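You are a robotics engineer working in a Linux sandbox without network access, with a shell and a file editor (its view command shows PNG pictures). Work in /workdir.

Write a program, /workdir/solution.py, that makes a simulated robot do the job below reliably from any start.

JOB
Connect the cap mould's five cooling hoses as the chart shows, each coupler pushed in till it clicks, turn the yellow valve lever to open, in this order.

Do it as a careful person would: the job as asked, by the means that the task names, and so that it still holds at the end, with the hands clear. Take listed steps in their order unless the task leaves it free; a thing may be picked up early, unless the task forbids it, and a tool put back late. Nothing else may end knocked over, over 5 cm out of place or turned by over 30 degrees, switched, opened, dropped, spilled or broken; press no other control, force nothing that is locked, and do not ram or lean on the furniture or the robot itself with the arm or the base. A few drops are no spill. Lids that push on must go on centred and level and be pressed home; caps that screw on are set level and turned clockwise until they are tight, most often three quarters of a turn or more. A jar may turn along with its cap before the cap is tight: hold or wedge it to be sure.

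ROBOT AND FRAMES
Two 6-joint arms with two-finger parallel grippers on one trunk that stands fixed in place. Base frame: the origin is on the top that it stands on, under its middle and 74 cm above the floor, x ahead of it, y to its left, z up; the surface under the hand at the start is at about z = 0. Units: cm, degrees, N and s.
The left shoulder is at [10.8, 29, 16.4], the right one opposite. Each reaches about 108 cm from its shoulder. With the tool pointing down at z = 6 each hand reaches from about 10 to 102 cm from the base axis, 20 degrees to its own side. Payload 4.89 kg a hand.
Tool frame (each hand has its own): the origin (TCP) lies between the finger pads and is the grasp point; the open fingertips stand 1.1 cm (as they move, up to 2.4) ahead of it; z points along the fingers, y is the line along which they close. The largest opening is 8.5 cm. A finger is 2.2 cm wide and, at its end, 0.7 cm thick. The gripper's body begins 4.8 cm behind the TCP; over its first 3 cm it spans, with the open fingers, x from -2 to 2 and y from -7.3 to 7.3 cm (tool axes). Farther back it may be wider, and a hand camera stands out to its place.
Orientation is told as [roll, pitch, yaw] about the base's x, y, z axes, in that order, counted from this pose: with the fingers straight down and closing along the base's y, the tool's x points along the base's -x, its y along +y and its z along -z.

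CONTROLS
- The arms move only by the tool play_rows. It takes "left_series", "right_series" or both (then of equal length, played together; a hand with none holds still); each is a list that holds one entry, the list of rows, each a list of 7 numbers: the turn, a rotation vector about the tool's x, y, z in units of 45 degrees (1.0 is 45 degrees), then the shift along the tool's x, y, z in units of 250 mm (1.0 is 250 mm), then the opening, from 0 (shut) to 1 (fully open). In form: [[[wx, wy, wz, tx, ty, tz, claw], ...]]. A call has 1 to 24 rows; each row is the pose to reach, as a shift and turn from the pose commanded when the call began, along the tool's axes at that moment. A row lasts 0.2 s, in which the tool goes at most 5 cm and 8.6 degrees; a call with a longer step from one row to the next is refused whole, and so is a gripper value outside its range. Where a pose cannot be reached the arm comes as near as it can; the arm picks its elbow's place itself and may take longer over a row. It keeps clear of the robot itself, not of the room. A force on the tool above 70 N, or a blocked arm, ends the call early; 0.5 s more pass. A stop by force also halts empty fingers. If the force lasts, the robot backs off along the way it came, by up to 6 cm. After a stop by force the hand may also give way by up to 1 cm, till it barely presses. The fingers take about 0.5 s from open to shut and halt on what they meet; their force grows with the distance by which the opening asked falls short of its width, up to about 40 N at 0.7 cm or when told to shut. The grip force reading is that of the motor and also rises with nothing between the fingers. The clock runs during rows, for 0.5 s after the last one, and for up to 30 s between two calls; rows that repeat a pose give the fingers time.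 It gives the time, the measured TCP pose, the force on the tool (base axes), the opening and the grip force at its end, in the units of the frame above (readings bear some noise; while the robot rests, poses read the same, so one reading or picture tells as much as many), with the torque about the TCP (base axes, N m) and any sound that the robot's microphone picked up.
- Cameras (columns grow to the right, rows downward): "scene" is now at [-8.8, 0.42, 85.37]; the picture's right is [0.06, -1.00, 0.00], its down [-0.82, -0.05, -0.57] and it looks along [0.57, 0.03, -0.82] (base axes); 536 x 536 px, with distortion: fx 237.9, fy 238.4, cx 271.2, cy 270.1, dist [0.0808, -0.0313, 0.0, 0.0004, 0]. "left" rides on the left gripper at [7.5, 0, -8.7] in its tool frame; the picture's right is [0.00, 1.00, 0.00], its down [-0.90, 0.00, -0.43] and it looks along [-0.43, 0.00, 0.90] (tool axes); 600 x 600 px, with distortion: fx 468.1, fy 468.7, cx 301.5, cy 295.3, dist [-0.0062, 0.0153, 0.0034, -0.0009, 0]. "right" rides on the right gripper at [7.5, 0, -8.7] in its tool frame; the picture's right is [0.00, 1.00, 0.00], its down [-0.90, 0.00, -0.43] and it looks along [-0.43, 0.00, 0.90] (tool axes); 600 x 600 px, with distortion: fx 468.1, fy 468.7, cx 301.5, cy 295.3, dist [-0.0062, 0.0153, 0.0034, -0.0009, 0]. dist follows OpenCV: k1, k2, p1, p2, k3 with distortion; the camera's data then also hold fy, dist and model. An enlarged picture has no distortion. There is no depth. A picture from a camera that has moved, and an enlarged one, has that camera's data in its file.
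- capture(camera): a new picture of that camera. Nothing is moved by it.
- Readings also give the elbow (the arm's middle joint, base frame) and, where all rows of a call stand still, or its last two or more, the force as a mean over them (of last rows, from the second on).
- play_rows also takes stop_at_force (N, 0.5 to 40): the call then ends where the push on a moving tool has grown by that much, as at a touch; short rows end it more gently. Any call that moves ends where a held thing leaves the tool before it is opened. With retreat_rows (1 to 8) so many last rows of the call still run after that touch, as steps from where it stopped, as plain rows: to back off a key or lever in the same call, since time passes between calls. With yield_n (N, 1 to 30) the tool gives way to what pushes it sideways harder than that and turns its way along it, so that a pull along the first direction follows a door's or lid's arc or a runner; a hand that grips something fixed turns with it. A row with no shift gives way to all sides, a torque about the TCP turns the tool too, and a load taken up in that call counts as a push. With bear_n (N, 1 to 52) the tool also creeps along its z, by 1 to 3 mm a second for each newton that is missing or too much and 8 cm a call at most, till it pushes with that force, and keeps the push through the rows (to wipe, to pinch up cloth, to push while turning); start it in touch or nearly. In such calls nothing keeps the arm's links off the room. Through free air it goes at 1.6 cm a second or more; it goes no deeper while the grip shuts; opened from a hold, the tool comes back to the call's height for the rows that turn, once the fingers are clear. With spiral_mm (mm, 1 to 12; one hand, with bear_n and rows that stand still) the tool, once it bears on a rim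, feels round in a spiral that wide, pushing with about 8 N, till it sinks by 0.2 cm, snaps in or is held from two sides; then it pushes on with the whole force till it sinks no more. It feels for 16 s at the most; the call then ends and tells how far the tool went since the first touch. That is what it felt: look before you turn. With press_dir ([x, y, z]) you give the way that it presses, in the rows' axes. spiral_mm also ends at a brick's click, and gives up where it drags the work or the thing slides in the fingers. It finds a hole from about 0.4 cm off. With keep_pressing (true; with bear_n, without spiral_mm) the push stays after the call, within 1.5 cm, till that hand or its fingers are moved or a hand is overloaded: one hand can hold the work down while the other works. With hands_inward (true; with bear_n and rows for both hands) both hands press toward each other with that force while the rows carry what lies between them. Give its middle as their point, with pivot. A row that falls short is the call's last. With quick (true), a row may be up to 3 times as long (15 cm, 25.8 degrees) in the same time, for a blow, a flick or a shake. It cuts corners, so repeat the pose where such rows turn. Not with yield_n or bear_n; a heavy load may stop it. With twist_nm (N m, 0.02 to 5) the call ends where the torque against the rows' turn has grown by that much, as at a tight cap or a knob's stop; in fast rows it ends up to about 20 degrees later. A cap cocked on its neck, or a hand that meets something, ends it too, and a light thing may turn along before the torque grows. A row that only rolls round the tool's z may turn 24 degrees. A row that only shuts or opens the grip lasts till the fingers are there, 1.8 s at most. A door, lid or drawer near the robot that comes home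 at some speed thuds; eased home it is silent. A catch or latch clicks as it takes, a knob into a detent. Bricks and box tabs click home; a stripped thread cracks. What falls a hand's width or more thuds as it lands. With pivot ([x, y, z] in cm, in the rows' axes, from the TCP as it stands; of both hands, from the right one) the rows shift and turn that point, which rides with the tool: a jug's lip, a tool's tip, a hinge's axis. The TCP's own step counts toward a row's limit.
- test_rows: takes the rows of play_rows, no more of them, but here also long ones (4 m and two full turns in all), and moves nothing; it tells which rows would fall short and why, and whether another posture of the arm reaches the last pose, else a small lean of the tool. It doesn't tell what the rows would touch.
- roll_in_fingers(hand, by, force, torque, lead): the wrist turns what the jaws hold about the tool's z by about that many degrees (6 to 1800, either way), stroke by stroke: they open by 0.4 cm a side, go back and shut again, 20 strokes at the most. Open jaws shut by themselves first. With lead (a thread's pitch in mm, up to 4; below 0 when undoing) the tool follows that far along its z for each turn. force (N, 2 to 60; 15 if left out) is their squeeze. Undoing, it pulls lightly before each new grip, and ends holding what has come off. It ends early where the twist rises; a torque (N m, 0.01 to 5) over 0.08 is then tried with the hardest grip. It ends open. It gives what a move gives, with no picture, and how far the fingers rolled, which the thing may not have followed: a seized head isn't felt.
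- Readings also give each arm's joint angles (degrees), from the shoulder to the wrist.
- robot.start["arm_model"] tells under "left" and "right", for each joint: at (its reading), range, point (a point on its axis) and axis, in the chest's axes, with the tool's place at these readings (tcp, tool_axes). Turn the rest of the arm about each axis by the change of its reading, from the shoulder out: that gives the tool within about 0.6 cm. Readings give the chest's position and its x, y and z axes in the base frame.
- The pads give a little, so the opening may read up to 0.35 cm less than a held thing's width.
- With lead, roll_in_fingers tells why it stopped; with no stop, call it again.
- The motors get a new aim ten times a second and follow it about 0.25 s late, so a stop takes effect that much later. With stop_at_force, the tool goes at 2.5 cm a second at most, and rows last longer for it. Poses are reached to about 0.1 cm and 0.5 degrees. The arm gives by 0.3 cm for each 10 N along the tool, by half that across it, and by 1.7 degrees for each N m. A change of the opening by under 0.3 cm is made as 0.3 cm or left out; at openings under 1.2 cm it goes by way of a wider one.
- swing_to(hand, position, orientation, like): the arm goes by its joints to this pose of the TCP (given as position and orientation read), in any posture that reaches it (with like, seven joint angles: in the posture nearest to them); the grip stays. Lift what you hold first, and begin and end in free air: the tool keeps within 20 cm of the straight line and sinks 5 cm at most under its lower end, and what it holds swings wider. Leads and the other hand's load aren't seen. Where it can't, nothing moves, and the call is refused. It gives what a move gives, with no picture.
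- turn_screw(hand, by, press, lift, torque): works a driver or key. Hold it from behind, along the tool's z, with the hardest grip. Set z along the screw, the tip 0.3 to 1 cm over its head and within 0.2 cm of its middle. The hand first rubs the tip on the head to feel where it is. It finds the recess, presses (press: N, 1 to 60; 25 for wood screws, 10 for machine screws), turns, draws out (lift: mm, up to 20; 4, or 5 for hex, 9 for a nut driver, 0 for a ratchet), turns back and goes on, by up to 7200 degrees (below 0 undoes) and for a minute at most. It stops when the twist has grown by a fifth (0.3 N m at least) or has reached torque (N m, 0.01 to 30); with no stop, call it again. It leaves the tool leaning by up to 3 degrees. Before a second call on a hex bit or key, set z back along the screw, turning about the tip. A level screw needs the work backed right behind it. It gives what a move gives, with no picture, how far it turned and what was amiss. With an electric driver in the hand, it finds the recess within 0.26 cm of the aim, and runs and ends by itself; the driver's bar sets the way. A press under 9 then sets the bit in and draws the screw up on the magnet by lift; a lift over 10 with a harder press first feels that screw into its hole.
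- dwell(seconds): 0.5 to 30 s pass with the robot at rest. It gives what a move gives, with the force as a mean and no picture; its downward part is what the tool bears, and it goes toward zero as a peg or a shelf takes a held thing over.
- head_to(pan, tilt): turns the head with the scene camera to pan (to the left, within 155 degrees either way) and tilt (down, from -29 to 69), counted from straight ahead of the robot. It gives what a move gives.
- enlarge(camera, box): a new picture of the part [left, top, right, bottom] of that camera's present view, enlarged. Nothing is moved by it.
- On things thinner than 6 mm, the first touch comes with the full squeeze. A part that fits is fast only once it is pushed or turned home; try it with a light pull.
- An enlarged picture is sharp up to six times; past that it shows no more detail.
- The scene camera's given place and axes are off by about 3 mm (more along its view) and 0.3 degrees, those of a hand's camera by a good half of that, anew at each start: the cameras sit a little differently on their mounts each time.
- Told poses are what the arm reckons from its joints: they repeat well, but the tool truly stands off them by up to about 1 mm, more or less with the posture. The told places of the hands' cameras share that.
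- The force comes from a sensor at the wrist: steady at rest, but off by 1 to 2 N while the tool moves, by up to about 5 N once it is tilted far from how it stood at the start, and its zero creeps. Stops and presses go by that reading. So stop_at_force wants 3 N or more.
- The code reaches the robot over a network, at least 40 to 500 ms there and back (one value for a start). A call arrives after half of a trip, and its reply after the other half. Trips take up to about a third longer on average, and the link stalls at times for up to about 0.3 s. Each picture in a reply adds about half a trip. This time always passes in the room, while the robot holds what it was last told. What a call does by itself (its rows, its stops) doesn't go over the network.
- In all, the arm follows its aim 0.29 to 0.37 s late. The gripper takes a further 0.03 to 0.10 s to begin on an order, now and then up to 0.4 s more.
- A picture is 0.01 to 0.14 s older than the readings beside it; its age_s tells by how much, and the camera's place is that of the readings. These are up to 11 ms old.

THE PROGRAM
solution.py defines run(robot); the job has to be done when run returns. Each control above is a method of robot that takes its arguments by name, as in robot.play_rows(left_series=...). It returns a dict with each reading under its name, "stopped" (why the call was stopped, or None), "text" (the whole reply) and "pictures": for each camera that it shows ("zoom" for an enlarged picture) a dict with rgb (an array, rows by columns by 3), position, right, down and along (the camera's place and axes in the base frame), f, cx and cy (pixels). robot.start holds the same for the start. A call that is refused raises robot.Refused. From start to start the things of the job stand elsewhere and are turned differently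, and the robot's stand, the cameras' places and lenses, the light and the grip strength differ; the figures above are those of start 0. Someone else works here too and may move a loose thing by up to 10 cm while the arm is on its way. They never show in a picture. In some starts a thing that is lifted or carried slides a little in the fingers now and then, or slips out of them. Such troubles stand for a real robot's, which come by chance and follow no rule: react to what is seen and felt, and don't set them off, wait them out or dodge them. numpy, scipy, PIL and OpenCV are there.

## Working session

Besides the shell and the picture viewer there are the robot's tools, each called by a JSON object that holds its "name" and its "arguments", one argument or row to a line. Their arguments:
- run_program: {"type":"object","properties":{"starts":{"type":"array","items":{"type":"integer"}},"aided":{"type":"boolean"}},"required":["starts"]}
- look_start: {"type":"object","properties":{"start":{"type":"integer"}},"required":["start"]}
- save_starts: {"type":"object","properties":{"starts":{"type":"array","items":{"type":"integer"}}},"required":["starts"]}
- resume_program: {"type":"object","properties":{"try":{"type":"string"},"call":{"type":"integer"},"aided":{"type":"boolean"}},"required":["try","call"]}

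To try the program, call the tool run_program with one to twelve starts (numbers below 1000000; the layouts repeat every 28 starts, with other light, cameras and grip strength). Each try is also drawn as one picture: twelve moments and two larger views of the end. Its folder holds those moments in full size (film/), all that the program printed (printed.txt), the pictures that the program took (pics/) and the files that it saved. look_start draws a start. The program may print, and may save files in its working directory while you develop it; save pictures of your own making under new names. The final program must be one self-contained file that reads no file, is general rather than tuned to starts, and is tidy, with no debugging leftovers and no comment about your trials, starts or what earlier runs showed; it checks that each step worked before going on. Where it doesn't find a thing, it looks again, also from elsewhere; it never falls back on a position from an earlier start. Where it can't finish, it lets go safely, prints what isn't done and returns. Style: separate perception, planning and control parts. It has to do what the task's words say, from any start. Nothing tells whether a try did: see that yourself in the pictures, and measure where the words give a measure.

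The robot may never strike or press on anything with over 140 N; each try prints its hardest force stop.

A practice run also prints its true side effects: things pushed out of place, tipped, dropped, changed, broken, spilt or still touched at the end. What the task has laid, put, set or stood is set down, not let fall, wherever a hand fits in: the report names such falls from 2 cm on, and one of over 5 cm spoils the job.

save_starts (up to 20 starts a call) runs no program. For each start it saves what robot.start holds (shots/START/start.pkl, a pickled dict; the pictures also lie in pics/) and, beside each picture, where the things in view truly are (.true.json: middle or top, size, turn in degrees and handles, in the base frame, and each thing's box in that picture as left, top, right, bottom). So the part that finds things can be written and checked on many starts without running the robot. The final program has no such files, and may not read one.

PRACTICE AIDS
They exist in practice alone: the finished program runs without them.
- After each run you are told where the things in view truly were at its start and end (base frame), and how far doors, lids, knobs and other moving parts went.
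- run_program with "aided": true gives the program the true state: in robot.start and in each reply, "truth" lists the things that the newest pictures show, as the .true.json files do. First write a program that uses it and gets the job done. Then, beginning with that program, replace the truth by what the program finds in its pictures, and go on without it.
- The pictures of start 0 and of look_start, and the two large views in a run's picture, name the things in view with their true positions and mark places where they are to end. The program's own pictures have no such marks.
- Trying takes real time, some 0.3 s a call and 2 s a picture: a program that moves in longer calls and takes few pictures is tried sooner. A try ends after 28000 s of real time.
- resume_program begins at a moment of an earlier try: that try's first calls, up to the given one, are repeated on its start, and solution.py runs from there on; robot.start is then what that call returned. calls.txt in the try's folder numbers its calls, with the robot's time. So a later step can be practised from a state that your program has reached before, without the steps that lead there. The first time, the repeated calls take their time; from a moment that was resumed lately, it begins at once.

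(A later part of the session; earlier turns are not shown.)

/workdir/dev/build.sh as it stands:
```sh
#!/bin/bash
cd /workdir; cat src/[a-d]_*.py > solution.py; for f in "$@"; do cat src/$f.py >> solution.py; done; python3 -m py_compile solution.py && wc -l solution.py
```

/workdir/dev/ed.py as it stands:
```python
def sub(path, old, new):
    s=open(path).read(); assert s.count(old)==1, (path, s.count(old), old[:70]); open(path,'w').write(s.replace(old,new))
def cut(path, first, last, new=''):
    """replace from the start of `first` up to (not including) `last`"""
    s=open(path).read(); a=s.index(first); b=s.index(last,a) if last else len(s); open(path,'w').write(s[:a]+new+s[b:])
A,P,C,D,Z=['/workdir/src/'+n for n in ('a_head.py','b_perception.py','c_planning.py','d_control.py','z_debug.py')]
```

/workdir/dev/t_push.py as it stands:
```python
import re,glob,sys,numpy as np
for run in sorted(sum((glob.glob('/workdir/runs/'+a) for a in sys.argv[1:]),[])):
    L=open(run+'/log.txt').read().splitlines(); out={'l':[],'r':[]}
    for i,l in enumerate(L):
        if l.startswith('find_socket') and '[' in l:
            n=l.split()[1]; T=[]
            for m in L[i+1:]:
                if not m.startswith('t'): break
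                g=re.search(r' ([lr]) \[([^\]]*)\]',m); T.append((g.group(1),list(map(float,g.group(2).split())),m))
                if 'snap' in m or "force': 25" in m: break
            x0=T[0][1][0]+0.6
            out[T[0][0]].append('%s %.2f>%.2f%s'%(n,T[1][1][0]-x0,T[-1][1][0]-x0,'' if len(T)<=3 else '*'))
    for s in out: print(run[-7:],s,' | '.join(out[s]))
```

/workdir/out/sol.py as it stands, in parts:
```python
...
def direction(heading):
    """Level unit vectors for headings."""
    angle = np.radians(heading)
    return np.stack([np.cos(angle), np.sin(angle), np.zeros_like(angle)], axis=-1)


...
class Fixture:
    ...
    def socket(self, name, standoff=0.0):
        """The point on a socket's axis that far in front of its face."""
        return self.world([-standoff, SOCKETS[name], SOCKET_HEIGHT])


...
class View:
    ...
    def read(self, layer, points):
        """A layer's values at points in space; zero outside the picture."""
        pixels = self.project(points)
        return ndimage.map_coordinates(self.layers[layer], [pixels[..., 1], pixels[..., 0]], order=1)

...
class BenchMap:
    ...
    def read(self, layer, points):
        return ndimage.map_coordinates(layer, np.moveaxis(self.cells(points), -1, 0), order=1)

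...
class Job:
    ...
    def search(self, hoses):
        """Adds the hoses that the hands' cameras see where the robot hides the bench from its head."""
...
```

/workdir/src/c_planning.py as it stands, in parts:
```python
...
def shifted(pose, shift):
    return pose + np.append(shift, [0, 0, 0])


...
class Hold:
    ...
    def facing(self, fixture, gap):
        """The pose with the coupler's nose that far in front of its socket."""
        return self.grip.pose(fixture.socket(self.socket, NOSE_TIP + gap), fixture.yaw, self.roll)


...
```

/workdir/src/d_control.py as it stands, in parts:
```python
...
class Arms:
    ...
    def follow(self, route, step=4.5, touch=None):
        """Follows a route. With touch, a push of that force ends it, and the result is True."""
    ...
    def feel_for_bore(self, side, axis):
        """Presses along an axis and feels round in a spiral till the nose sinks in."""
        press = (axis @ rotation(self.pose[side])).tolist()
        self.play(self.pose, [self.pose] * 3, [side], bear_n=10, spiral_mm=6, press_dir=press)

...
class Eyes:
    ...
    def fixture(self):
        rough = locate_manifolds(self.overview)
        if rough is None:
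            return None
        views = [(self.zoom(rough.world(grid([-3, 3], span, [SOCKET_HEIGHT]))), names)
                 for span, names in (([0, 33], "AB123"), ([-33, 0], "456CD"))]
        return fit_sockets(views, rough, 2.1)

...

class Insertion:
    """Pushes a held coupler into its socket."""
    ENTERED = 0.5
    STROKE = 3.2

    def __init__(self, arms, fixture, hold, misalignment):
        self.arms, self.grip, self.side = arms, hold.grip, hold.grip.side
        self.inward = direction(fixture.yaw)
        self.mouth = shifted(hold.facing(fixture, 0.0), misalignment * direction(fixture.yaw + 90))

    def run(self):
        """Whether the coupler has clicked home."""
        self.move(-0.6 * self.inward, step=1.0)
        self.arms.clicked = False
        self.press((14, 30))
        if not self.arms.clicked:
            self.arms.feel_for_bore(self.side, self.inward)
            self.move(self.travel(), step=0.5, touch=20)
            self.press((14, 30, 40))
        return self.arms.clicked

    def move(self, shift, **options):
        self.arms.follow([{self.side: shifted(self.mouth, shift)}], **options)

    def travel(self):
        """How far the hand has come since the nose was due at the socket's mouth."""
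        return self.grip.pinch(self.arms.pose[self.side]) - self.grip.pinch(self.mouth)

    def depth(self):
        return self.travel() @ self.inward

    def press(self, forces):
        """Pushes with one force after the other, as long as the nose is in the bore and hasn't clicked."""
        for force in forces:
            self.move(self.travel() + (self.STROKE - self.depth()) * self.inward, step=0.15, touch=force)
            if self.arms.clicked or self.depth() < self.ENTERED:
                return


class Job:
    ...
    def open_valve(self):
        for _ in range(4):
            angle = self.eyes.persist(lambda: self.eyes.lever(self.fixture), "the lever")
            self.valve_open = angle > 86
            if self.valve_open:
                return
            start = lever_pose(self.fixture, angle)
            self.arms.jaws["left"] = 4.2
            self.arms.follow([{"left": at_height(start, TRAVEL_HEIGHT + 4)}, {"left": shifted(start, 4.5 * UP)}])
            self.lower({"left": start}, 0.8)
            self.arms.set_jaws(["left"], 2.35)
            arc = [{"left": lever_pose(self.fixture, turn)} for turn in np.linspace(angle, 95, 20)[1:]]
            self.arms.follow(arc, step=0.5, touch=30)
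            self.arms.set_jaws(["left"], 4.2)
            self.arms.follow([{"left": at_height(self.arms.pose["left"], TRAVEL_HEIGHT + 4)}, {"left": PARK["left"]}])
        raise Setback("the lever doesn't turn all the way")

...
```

```bash
cd /workdir && python3 - <<'E'
import sys; sys.path.insert(0,'dev')
from ed import *
cut(D,'class Insertion:','    def move(self, shift, **options):','''class Insertion:
    """Pushes a held coupler into its socket.

    The strokes are short, so that fingers which slide along the coupler don't ram the socket.
    """
    ENTERED = 0.5
    STROKE, LONG_STROKE = 2.0, 2.7

    def __init__(self, arms, fixture, hold, misalignment):
        self.arms, self.grip, self.side = arms, hold.grip, hold.grip.side
        self.inward = direction(fixture.yaw)
        self.mouth = shifted(hold.facing(fixture, 0.0), misalignment * direction(fixture.yaw + 90))

    def run(self):
        """Whether the coupler has clicked home."""
        self.move(-0.6 * self.inward, step=1.0)
        self.arms.clicked = False
        try:
            self.press((14, 30), self.STROKE)
            if not self.arms.clicked:
                self.arms.feel_for_bore(self.side, self.inward)
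                self.move(self.travel(), step=0.5, touch=20)
                self.press((14, 30, 40), self.LONG_STROKE)
        except Setback:
            if not self.arms.clicked:
                raise
        return self.arms.clicked

''')
sub(D,'def press(self, forces):','def press(self, forces, stroke):')
sub(D,'(self.STROKE - self.depth())','(stroke - self.depth())')
sub(D,'np.linspace(angle, 95, 20)','np.linspace(angle, 97, 20)')
sub(D,'self.arms.follow(arc, step=0.5, touch=30)','self.arms.follow(arc, step=0.5, touch=20)')
E
sed -n '/^class Insertion/,/^class Job/p' src/d_control.py
```

```text
class Insertion:
    """Pushes a held coupler into its socket.

    The strokes are short, so that fingers which slide along the coupler don't ram the socket.
    """
    ENTERED = 0.5
    STROKE, LONG_STROKE = 2.0, 2.7

    def __init__(self, arms, fixture, hold, misalignment):
        self.arms, self.grip, self.side = arms, hold.grip, hold.grip.side
        self.inward = direction(fixture.yaw)
        self.mouth = shifted(hold.facing(fixture, 0.0), misalignment * direction(fixture.yaw + 90))

    def run(self):
        """Whether the coupler has clicked home."""
        self.move(-0.6 * self.inward, step=1.0)
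        self.arms.clicked = False
        try:
            self.press((14, 30), self.STROKE)
            if not self.arms.clicked:
                self.arms.feel_for_bore(self.side, self.inward)
                self.move(self.travel(), step=0.5, touch=20)
                self.press((14, 30, 40), self.LONG_STROKE)
        except Setback:
            if not self.arms.clicked:
                raise
        return self.arms.clicked

    def move(self, shift, **options):
        self.arms.follow([{self.side: shifted(self.mouth, shift)}], **options)

    def travel(self):
        """How far the hand has come since the nose was due at the socket's mouth."""
        return self.grip.pinch(self.arms.pose[self.side]) - self.grip.pinch(self.mouth)

    def depth(self):
        return self.travel() @ self.inward

    def press(self, forces, stroke):
        """Pushes with one force after the other, as long as the nose is in the bore and hasn't clicked."""
        for force in forces:
            self.move(self.travel() + (stroke - self.depth()) * self.inward, step=0.15, touch=force)
            if self.arms.clicked or self.depth() < self.ENTERED:
                return


class Job:
```

```bash
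cd /workdir && python3 - <<'E'
import sys; sys.path.insert(0,'dev')
from ed import *
sub(D,'''        self.arms.follow([{self.side: shifted(self.mouth, shift)}], **options)''','''        return self.arms.follow([{self.side: shifted(self.mouth, shift)}], **options)''')
cut(D,'    def press(self, forces, stroke):','class Job:','''    def press(self, forces, stroke):
        """Pushes with one force after the other, as long as the nose is stuck in the bore without a click."""
        for force in forces:
            stuck = self.move(self.travel() + (stroke - self.depth()) * self.inward, step=0.15, touch=force)
            if self.arms.clicked or not stuck or self.depth() < self.ENTERED:
                return


''')
E
dev/build.sh z_debug
```

```text
1816 solution.py
```

{"name": "run_program", "arguments": {
  "starts": [1002,5001,24,25,31,55]
}}

```text
start 1002: the program ran to its end; ended at 457 s after 222 calls; force stops 0; side effects: none; picture: runs/025_start1002/film.png
truly, at the start (base frame, cm): blue hose middle [33.5, 28.3, 0.6]; blue hose coupler middle [41.1, 44.0, 0.9], turned 154.0 degrees; blue hose coupler middle [25.8, 12.7, 0.9], turned -26.0 degrees; blue hose middle [23.0, 21.6, 0.5]; blue hose coupler middle [25.0, 38.9, 0.9], turned 174.0 degrees; blue hose coupler middle [21.2, 4.3, 0.9], turned -6.0 degrees; red hose middle [31.4, -28.6, 0.5]; red hose coupler middle [32.4, -11.2, 0.9], turned -4.0 degrees; red hose coupler middle [30.3, -46.0, 0.9], turned 176.0 degrees; red hose middle [14.5, -17.0, 0.5]; red hose coupler middle [11.4, 0.1, 0.9], turned 8.0 degrees; red hose coupler middle [18.4, -34.0, 0.9], turned -166.0 degrees; black hose middle [18.8, 5.3, 0.6]; black hose coupler middle [12.9, 21.6, 0.9], turned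 21.0 degrees; black hose coupler middle [24.6, -11.1, 0.9], turned -161.0 degrees; yellow valve lever middle [39.0, 24.6, 12.6], turned to 0.0 degrees (shut 0.0, open 90.0)
truly, at the end (base frame, cm): blue hose middle [25.9, 14.1, 3.2]; blue hose coupler middle [35.0, 19.3, 4.0], turned 85.0 degrees; blue hose coupler middle [35.0, 9.0, 4.0], turned 102.0 degrees; blue hose middle [26.8, 14.2, 3.9]; blue hose coupler middle [35.0, 23.7, 4.0], turned -90.0 degrees; blue hose coupler middle [35.0, 4.5, 4.0], turned -90.0 degrees; red hose middle [25.9, -23.1, 2.9]; red hose coupler middle [35.0, -28.3, 4.0], turned -87.0 degrees; red hose coupler middle [35.0, -18.0, 4.0], turned -101.0 degrees; red hose middle [26.8, -23.2, 3.7]; red hose coupler middle [35.0, -13.5, 4.0], turned -90.0 degrees; red hose coupler middle [35.0, -32.7, 4.0], turned 90.0 degrees; black hose middle [25.8, -4.6, 3.3]; black hose coupler middle [35.0, 0.0, 4.0], turned -86.0 degrees; black hose coupler middle [35.0, -9.0, 4.0], turned -108.0 degrees; yellow valve lever middle [35.9, 21.5, 12.6], turned to 90.0 degrees (shut 0.0, open 90.0)
truly, parts that move: yellow valve lever turns from 0 (shut) to 90 (open) degrees: 0 at the start, 0 to 90 on the way, 90 at the end; door lever turns from 0 (shut) to 40 (open) degrees: -0 at the start, -0 to -0 on the way, -0 at the end
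Chart: blue A-2, blue B-1, black 3-4, red 5-D, red 6-C
lay blue
connect blue B 1
lay red
connect red C 6
lay blue
lay blue
connect blue A 2
lay red
connect red D 5
connect black 3 4
The valve is open.

start 5001: the program ran to its end; ended at 403 s after 196 calls; force stops 0; side effects: none; picture: runs/025_start5001/film.png
truly, at the start (base frame, cm): blue hose middle [38.9, 32.0, 0.5]; blue hose coupler middle [39.8, 49.4, 0.9], turned 177.0 degrees; blue hose coupler middle [38.1, 14.6, 0.9], turned -3.0 degrees; blue hose middle [30.9, 29.6, 0.5]; blue hose coupler middle [29.0, 46.9, 0.9], turned -174.0 degrees; blue hose coupler middle [32.9, 12.3, 0.9], turned 6.0 degrees; red hose middle [37.2, -17.4, 0.5]; red hose coupler middle [37.1, 0.0, 0.9], turned 0.0 degrees; red hose coupler middle [37.1, -34.8, 0.9], turned 180.0 degrees; red hose middle [22.7, -12.9, 0.5]; red hose coupler middle [19.9, 4.3, 0.9], turned 9.0 degrees; red hose coupler middle [25.3, -30.1, 0.9], turned -171.0 degrees; black hose middle [18.1, 11.4, 0.5]; black hose coupler middle [18.8, 28.8, 0.9], turned -3.0 degrees; black hose coupler middle [17.2, -6.0, 0.9], turned 177.0 degrees; yellow valve lever middle [49.0, 34.6, 12.6], turned to 0.0 degrees (shut 0.0, open 90.0)
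truly, at the end (base frame, cm): blue hose middle [35.9, 24.1, 3.0]; blue hose coupler middle [45.0, 29.3, 4.0], turned 89.0 degrees; blue hose coupler middle [45.0, 19.0, 4.0], turned 91.0 degrees; blue hose middle [36.8, 24.2, 3.7]; blue hose coupler middle [45.0, 33.7, 4.0], turned 90.0 degrees; blue hose coupler middle [45.0, 14.5, 4.0], turned 89.0 degrees; red hose middle [35.8, -13.0, 3.0]; red hose coupler middle [45.0, -7.9, 4.0], turned -90.0 degrees; red hose coupler middle [45.0, -18.3, 4.0], turned -91.0 degrees; red hose middle [36.8, -13.1, 3.7]; red hose coupler middle [45.0, -3.5, 4.0], turned -91.0 degrees; red hose coupler middle [45.0, -22.7, 4.0], turned -91.0 degrees; black hose middle [35.7, 5.4, 3.3]; black hose coupler middle [45.0, 10.0, 4.0], turned -90.0 degrees; black hose coupler middle [45.0, 1.0, 4.0], turned -90.0 degrees; yellow valve lever middle [45.9, 31.5, 12.6], turned to 90.0 degrees (shut 0.0, open 90.0)
truly, parts that move: yellow valve lever turns from 0 (shut) to 90 (open) degrees: 0 at the start, 0 to 90 on the way, 90 at the end
Chart: blue A-2, blue B-1, black 3-4, red 5-D, red 6-C
connect blue B 1
connect red C 6
lay blue
connect blue A 2
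lay red
connect red D 5
lay black
connect black 3 4
The valve is open.

start 24: the program ran to its end; ended at 422 s after 208 calls; force stops 0; side effects: none; picture: runs/025_start24/film.png
truly, at the start (base frame, cm): blue hose middle [42.6, 16.7, 0.5]; blue hose coupler middle [46.8, 33.6, 0.9], turned 167.0 degrees; blue hose coupler middle [38.7, -0.3, 0.9], turned -13.0 degrees; blue hose middle [34.5, 14.3, 0.5]; blue hose coupler middle [36.6, 31.6, 0.9], turned 174.0 degrees; blue hose coupler middle [32.7, -3.0, 0.9], turned -6.0 degrees; red hose middle [39.6, -25.1, 0.6]; red hose coupler middle [39.7, -7.7, 0.9], turned -4.0 degrees; red hose coupler middle [41.1, -42.4, 0.9], turned -171.0 degrees; red hose middle [35.9, -32.0, 1.1]; red hose coupler middle [42.0, -15.8, 0.9], turned 161.0 degrees; red hose coupler middle [29.6, -48.3, 0.9], turned -24.0 degrees; black hose middle [25.9, -11.0, 0.5]; black hose coupler middle [23.0, 6.2, 0.9], turned 9.0 degrees; black hose coupler middle [28.7, -28.2, 0.9], turned -171.0 degrees; yellow valve lever middle [49.0, 19.6, 12.6], turned to 0.0 degrees (shut 0.0, open 90.0)
truly, at the end (base frame, cm): blue hose middle [36.8, 9.2, 3.6]; blue hose coupler middle [45.0, 18.7, 4.0], turned -89.0 degrees; blue hose coupler middle [45.0, -0.5, 4.0], turned 126.0 degrees; blue hose middle [35.9, 9.3, 3.0]; blue hose coupler middle [44.9, 14.3, 4.0], turned 83.0 degrees; blue hose coupler middle [45.0, 4.0, 4.0], turned 91.0 degrees; red hose middle [35.8, -28.2, 2.9]; red hose coupler middle [45.0, -23.0, 4.0], turned -88.0 degrees; red hose coupler middle [44.9, -33.3, 4.0], turned -98.0 degrees; red hose middle [36.8, -28.2, 3.6]; red hose coupler middle [45.0, -18.5, 4.0], turned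 -80.0 degrees; red hose coupler middle [45.0, -37.7, 4.0], turned -91.0 degrees; black hose middle [35.7, -9.6, 3.1]; black hose coupler middle [45.0, -5.0, 4.0], turned -90.0 degrees; black hose coupler middle [45.0, -14.0, 3.9], turned -103.0 degrees; yellow valve lever middle [45.9, 16.5, 12.6], turned to 90.0 degrees (shut 0.0, open 90.0)
truly, parts that move: yellow valve lever turns from 0 (shut) to 90 (open) degrees: 0 at the start, 0 to 90 on the way, 90 at the end
Chart: blue A-2, blue B-1, black 3-4, red 5-D, red 6-C
connect blue B 1
lay blue
connect blue A 2
lay red
connect red C 6
lay red
connect red D 5
lay black
connect black 3 4
The valve is open.

start 25: the program ran to its end; ended at 472 s after 199 calls; force stops 0; side effects: none; picture: runs/025_start25/film.png
truly, at the start (base frame, cm): blue hose middle [40.3, 24.1, 0.5]; blue hose coupler middle [39.2, 41.5, 0.9], turned -176.0 degrees; blue hose coupler middle [41.6, 6.7, 0.9], turned 4.0 degrees; blue hose middle [34.3, 17.3, 0.5]; blue hose coupler middle [35.8, 34.6, 0.9], turned 175.0 degrees; blue hose coupler middle [33.0, -0.1, 0.9], turned -5.0 degrees; red hose middle [42.2, -23.9, 0.5]; red hose coupler middle [37.5, -7.1, 0.9], turned 15.0 degrees; red hose coupler middle [46.8, -40.6, 0.9], turned -164.0 degrees; red hose middle [37.8, -30.1, 0.8]; red hose coupler middle [41.5, -13.1, 1.0], turned -40.0 degrees; red hose coupler middle [34.0, -47.0, 0.9], turned 168.0 degrees; black hose middle [28.5, 6.4, 0.5]; black hose coupler middle [28.7, 23.8, 0.9], turned -1.0 degrees; black hose coupler middle [28.1, -11.0, 0.9], turned 179.0 degrees; yellow valve lever middle [49.0, 24.6, 12.6], turned to 0.0 degrees (shut 0.0, open 90.0)
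truly, at the end (base frame, cm): blue hose middle [36.9, 14.2, 3.7]; blue hose coupler middle [45.0, 23.7, 4.0], turned 90.0 degrees; blue hose coupler middle [45.0, 4.5, 4.0], turned 89.0 degrees; blue hose middle [35.9, 14.2, 3.0]; blue hose coupler middle [44.9, 19.3, 4.0], turned 86.0 degrees; blue hose coupler middle [45.0, 9.0, 4.0], turned 91.0 degrees; red hose middle [35.8, -23.2, 2.9]; red hose coupler middle [45.0, -18.0, 4.0], turned -87.0 degrees; red hose coupler middle [44.9, -28.3, 4.0], turned -91.0 degrees; red hose middle [36.8, -23.0, 3.6]; red hose coupler middle [45.0, -13.5, 4.0], turned 90.0 degrees; red hose coupler middle [45.0, -32.7, 4.0], turned 98.0 degrees; black hose middle [35.7, -4.5, 3.3]; black hose coupler middle [45.0, 0.0, 4.0], turned -89.0 degrees; black hose coupler middle [45.0, -9.0, 4.0], turned -90.0 degrees; yellow valve lever middle [45.9, 21.5, 12.6], turned to 90.0 degrees (shut 0.0, open 90.0)
truly, parts that move: yellow valve lever turns from 0 (shut) to 90 (open) degrees: 0 at the start, 0 to 90 on the way, 90 at the end
Chart: blue A-2, blue B-1, black 3-4, red 5-D, red 6-C
connect blue B 1
lay blue
connect blue A 2
lay red
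connect red C 6
lay red
connect red D 5
connect black 3 4
The valve is open.

start 31: the program ran to its end; ended at 479 s after 222 calls; force stops 0; side effects: none; picture: runs/025_start31/film.png
truly, at the start (base frame, cm): blue hose middle [27.6, 16.7, 0.5]; blue hose coupler middle [26.4, 34.0, 0.9], turned -176.0 degrees; blue hose coupler middle [28.9, -0.7, 0.9], turned 4.0 degrees; blue hose middle [19.5, 12.9, 0.5]; blue hose coupler middle [20.8, 30.3, 0.9], turned 176.0 degrees; blue hose coupler middle [18.3, -4.4, 0.9], turned -4.0 degrees; red hose middle [29.7, -25.0, 0.5]; red hose coupler middle [28.2, -7.7, 0.9], turned 5.0 degrees; red hose coupler middle [31.0, -42.4, 0.9], turned -175.0 degrees; red hose middle [34.7, -30.7, 0.5]; red hose coupler middle [32.6, -13.4, 0.9], turned 7.0 degrees; red hose coupler middle [36.7, -48.0, 0.9], turned -173.0 degrees; black hose middle [10.5, -4.9, 0.5]; black hose coupler middle [12.0, 12.4, 0.9], turned -5.0 degrees; black hose coupler middle [8.9, -22.3, 0.9], turned 175.0 degrees; yellow valve lever middle [39.0, 24.6, 12.6], turned to 0.0 degrees (shut 0.0, open 90.0)
truly, at the end (base frame, cm): blue hose middle [26.9, 14.1, 3.7]; blue hose coupler middle [35.0, 23.7, 4.0], turned 90.0 degrees; blue hose coupler middle [35.0, 4.5, 4.0], turned 90.0 degrees; blue hose middle [25.9, 14.2, 3.0]; blue hose coupler middle [35.0, 19.3, 4.0], turned 85.0 degrees; blue hose coupler middle [35.0, 9.0, 4.0], turned 91.0 degrees; red hose middle [26.8, -23.1, 3.6]; red hose coupler middle [35.0, -13.5, 4.0], turned -89.0 degrees; red hose coupler middle [35.0, -32.7, 4.0], turned 92.0 degrees; red hose middle [25.8, -23.0, 2.9]; red hose coupler middle [35.0, -17.9, 4.0], turned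 -89.0 degrees; red hose coupler middle [35.0, -28.3, 4.0], turned -94.0 degrees; black hose middle [25.7, -4.6, 3.3]; black hose coupler middle [35.0, 0.0, 4.0], turned -89.0 degrees; black hose coupler middle [35.0, -9.0, 4.0], turned -95.0 degrees; yellow valve lever middle [35.9, 21.5, 12.6], turned to 90.0 degrees (shut 0.0, open 90.0)
truly, parts that move: yellow valve lever turns from 0 (shut) to 90 (open) degrees: 0 at the start, 0 to 90 on the way, 90 at the end
Chart: blue A-2, blue B-1, black 3-4, red 5-D, red 6-C
lay blue
connect blue B 1
lay red
connect red C 6
lay red
connect red D 5
lay blue
connect blue A 2
lay black
connect black 3 4
The valve is open.

start 55: the program ran to its end; ended at 511 s after 227 calls; force stops 0; side effects: none; picture: runs/025_start55/film.png
truly, at the start (base frame, cm): blue hose middle [38.3, 34.3, 0.5]; blue hose coupler middle [39.8, 51.6, 0.9], turned 176.0 degrees; blue hose coupler middle [37.0, 16.9, 0.9], turned -4.0 degrees; blue hose middle [25.7, 31.6, 0.5]; blue hose coupler middle [24.9, 14.3, 0.9], turned -3.0 degrees; red hose middle [34.2, -13.9, 0.5]; red hose coupler middle [33.7, 3.5, 0.9], turned 1.0 degrees; red hose coupler middle [34.6, -31.3, 0.9], turned -179.0 degrees; red hose middle [23.3, -17.2, 0.5]; red hose coupler middle [25.1, 0.1, 0.9], turned -6.0 degrees; red hose coupler middle [21.4, -34.5, 0.9], turned 174.0 degrees; black hose middle [16.0, 4.9, 0.5]; black hose coupler middle [20.0, 21.9, 0.9], turned -13.0 degrees; black hose coupler middle [11.9, -12.0, 0.9], turned 167.0 degrees; yellow valve lever middle [44.0, 34.6, 12.6], turned to 0.0 degrees (shut 0.0, open 90.0)
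truly, at the end (base frame, cm): blue hose middle [30.9, 24.1, 3.2]; blue hose coupler middle [40.0, 29.3, 4.0], turned 89.0 degrees; blue hose coupler middle [40.0, 19.0, 4.0], turned 99.0 degrees; blue hose middle [31.8, 24.2, 3.8]; blue hose coupler middle [40.0, 33.7, 4.0], turned 91.0 degrees; blue hose coupler middle [40.0, 14.5, 4.0], turned 88.0 degrees; red hose middle [30.8, -13.1, 3.0]; red hose coupler middle [40.0, -8.0, 3.9], turned -80.0 degrees; red hose coupler middle [40.0, -18.3, 4.0], turned -98.0 degrees; red hose middle [31.8, -13.1, 3.9]; red hose coupler middle [40.0, -3.5, 4.0], turned -90.0 degrees; red hose coupler middle [40.0, -22.7, 4.0], turned -90.0 degrees; black hose middle [30.7, 5.4, 3.2]; black hose coupler middle [40.0, 10.0, 4.0], turned -88.0 degrees; black hose coupler middle [40.0, 1.0, 4.0], turned -96.0 degrees; yellow valve lever middle [40.9, 31.5, 12.6], turned to 90.0 degrees (shut 0.0, open 90.0)
truly, parts that move: yellow valve lever turns from 0 (shut) to 90 (open) degrees: 0 at the start, 0 to 90 on the way, 90 at the end
Chart: blue A-2, blue B-1, black 3-4, red 5-D, red 6-C
lay blue
connect blue B 1
lay red
connect red C 6
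lay blue
connect blue A 2
lay red
connect red D 5
lay black
connect black 3 4
The valve is open.
```

```bash
cd /workdir && python3 dev/t_push.py '025_*'; grep -h "heard: snap" runs/025_*/log.txt | grep -v stopped | sed -E 's/.* F\[ *([-0-9.]+).*/\1/' | sort -n | tr '\n' ' '; echo; for r in runs/025_*; do grep -B5 "^lever" $r/log.txt | grep "stop_at_force': 20" | sed -E 's/.*(F\[[^]]*\]).*/\1/' | tr '\n' ' '; done; echo; python3 - <<'E'
import re,glob
for run in sorted(glob.glob('/workdir/runs/025_*')):
    L=open(run+'/log.txt').read().splitlines(); out=[]
    for i,l in enumerate(L):
        if 'heard: snap' in l:
            out.append(re.search(r'F\[ *([-0-9.]+)',L[i+1]).group(1))
    print(run[-9:], 'Fx after opening:', *out)
E
```

```text
art1002 l B 0.96>1.39 | 6 1.03>1.50 | A 1.05>1.53 | 5 1.16>1.66 | 3 1.04>1.53
art1002 r 1 0.62>1.17 | C 0.77>1.26 | 2 0.74>1.28 | D 0.85>1.37 | 4 0.70>1.20
start24 l B 1.00>1.47 | A 0.99>1.53 | 6 0.81>1.31 | 5 0.78>1.28 | 3 0.87>1.34
start24 r 1 1.01>1.49 | 2 1.13>1.61 | C 0.90>1.42 | D 0.83>1.38 | 4 1.02>1.50
start25 l B 1.18>1.64 | A 1.10>1.58 | 6 1.14>1.71* | 5 1.15>1.64 | 3 1.12>1.62
start25 r 1 0.91>1.40 | 2 1.02>1.49 | C 0.86>1.37 | D 0.87>1.35 | 4 0.93>1.42
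start31 l B 0.85>1.34 | 6 0.93>1.39 | 5 0.99>1.46 | A 0.92>1.43 | 3 0.91>1.40
start31 r 1 0.94>1.40 | C 1.03>1.54 | D 1.01>1.48 | 2 0.98>1.49 | 4 0.89>1.38
art5001 l B 1.00>1.46 | 6 1.22>1.68 | A 0.98>1.44 | 5 1.15>1.62 | 3 1.01>1.49
art5001 r 1 0.58>1.13 | C 0.86>1.33 | 2 0.72>1.18 | D 0.79>1.35 | 4 0.77>1.27
start55 l B 0.84>1.31 | 6 0.93>1.36 | A 0.85>1.42 | 5 0.90>1.40 | 3 0.95>1.44
start55 r 1 0.71>1.23 | C 0.77>1.26 | 2 0.80>1.30 | D 0.95>1.82* | 4 0.79>1.29
-28.6 -26.2 -25. -24.7 -24.1 -24.1 -23.8 -23.2 -22.3 -21.6 -20.8 -20.6 -20.6 -20.5 -20.4 -20.3 -20.2 -20.1 -20. -20. -19.9 -19.7 -19.7 -19.6 -19.5 -19.4 -18.8 -18.4 -18.1 -18.1 -18. -17.9 -17.9 -17.8 -17.6 -17.5 -17. -17. -16.5 -16.5 -16.4 -16.3 -15.8 -15.5 -15.4 -14.9 -14.8 -14.5 -14.1 -13.3 -13.2 -13. -12.6 -12. -11.8 -11.2 -11. -10.6 -10.2 
F[ 0.5 10.2 -0.4] F[-0.6  6.1  1.3] F[ 0.1 10.8  0.5] F[ 0.7 12.   0.2] F[ 0.1  5.5 -0.1] F[ 0.2  9.2 -0.9] 
start1002 Fx after opening: -0.5 0.1 -0.1 -0.4 -0.7 0. 0.2 -0.5 -0.2 0.
5_start24 Fx after opening: -0.5 0. -0.4 0.5 0.5 -0.2 0.5 0. -0.4 0.1
5_start25 Fx after opening: -0.5 -0.3 -0.3 0.4 -0.5 -0.4 0.2 -0.2 0.2 0.4
5_start31 Fx after opening: -0.1 -0.9 -0.9 -0.7 -0.9 -0.5 -0.6 -0.7 -0.4 -0.6
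start5001 Fx after opening: -0.4 0. -0.7 -1. -1. -1. -0.5 -0.8 -0.7 0.6
5_start55 Fx after opening: -0.8 -0.4 -0.2 -1.1 -1. 0.1 0.2 -1.3 -0.4 -0.6
```

```bash
cd /workdir && for p in "25 6" "55 D"; do set -- $p; grep -A8 "find_socket $2" runs/025_start$1/log.txt | sed -E "s/\[\"(left|right) joints allow[^\"]*\",? ?//; s/'press_dir': \[[^]]*\]//" | cut -c1-330; echo; done
```

```text
find_socket 6 [0.   0.25 0.  ]
t260.9 n3  l [ 41.75 -17.91   5.79  -0.1   10.3    0.  ] F[-0.2  0.6 -0.3] T[ 0.01 -0.03 -0.03] op1.76 ]
t265.2 n19 {'stop_at_force': 14} l [ 43.49 -17.97   5.75   0.13   9.5    0.2 ] F[-0.5  0.4  0.1] T[ 0.05 -0.08 -0.03] op1.76 "stopped in row 17 (left hand): the force on the tool changed by as much as was asked; the commanded pose now lies on the row's line, as far along as the tool got"]
t267.6 n7 {'stop_at_force': 30} l [ 43.61 -17.94   5.77  -0.02   9.2   -0.1 ] F[-19.9   3.3   2.9] T[0.11 0.23 0.05] op1.76 ]
t284.8 n3 {'bear_n': 10, 'spiral_mm': 6, } l [ 43.47 -17.82   5.69   0.03  11.43  -3.82] F[-10.9   7.5   2.6] T[0.2  0.05 0.18] op1.76 'the left tool went since the first touch: [-0.13, 0.12, -0.1]']
t286.1 n2 {'stop_at_force': 20} l [ 43.52 -17.93   5.78  -0.28   9.9    0.1 ] F[-11.1   8.1   4.5] T[0.12 0.   0.17] op1.76 ]
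t288.9 n12 {'stop_at_force': 14} l [ 44.06 -17.94   5.73  -0.1    9.5    0.  ] F[-1.7  4.5  1.6] T[ 0.11 -0.01  0.04] op1.76 'heard: snap', "stopped in row 10 (left hand): the force on the tool changed by as much as was asked; the commanded pose now lies on the row's line, as far along as the tool got"]
t290.7 n1  l [ 44.06 -17.94   5.72  -0.1    9.5    0.  ] F[-0.4 -0.1 -0.3] T[ 0.01 -0.07 -0.01] op2.96 ]
t295.7 n20  l [44.6  35.08 49.53 -0.41  0.7  -0.5 ] F[-0.2  0.2  0.1] T[-0.02 -0.05 -0.03] op2.96 ]

find_socket D [ 0.   -0.16  0.  ]
t359.8 n3  r [ 36.52 -22.71   5.72  -0.2    9.9    0.  ] F[ 0.4  0.5 -0.7] T[-0.02  0.08 -0.08] op1.79 ]
t363.4 n19 {'stop_at_force': 14} r [ 38.07 -22.69   5.7   -0.3    9.8    0.  ] F[-1.4 -0.2 -0.9] T[ 0.05  0.1  -0.05] op1.79 "stopped in row 15 (right hand): the force on the tool changed by as much as was asked; the commanded pose now lies on the row's line, as far along as the tool got"]
t366.0 n8 {'stop_at_force': 30} r [ 38.25 -22.68   5.64  -0.03   9.    -0.2 ] F[-25.9  -1.3   2.7] T[ 0.01  0.39 -0.12] op1.79 ]
t373.6 n3 {'bear_n': 10, 'spiral_mm': 6, } r [ 38.19 -22.65   5.8   -0.78   9.5    0.1 ] F[-0.6 -1.4 -0.9] T[ 0.07  0.07 -0.09] op1.79 'the right tool went since the first touch: [-0.06, 0.07, 0.16]', 'stopped in row 3 (right hand): it sank and bears again, or is held from two sides; the commanded pose is now the measured one']
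t374.9 n2 {'stop_at_force': 20} r [ 38.15 -22.7    5.77  -0.     9.9    0.  ] F[-1.1 -2.7 -1.6] T[ 0.07  0.06 -0.14] op1.79 ]
t376.6 n13 {'stop_at_force': 14} r [ 38.19 -22.7    5.76   0.02   9.8    0.1 ] F[-0.6 -0.8 -1.2] T[ 0.06  0.12 -0.07] op1.79 "stopped in row 5 (right hand): the force on the tool changed by as much as was asked; the commanded pose now lies on the row's line, as far along as the tool got"]
t380.0 n12 {'stop_at_force': 30} r [ 38.94 -22.72   5.72  -0.13   8.7   -0.2 ] F[-28.6  -4.5   4.3] T[-0.05  0.55 -0.1 ] op1.76 'heard: snap']
t382.1 n1  r [ 38.94 -22.72   5.73  -0.13   8.6   -0.2 ] F[ 0.2 -0.2 -0.9] T[ 0.04  0.01 -0.01] op2.96 ]
```

```bash
cd /workdir && sed -i 's/STROKE, LONG_STROKE = 2.0, 2.7/STROKE, LONG_STROKE = 2.2, 2.7/' src/d_control.py && dev/build.sh && cp -r src bak/src_026 && cp solution.py bak/solution_026.py && awk 'length>120{print FILENAME": "FNR}' solution.py; grep -c "_log\|development" solution.py; python3 -c "print([(s, s%28) for s in [28*(1500+37*i)+l for i,l in enumerate((14,1,2,4,7,9,12,15,19,21,23,26))]])"
```

```text
1783 solution.py
0
[(42014, 14), (43037, 1), (44074, 2), (45112, 4), (46151, 7), (47189, 9), (48228, 12), (49267, 15), (50307, 19), (51345, 21), (52383, 23), (53422, 26)]
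```

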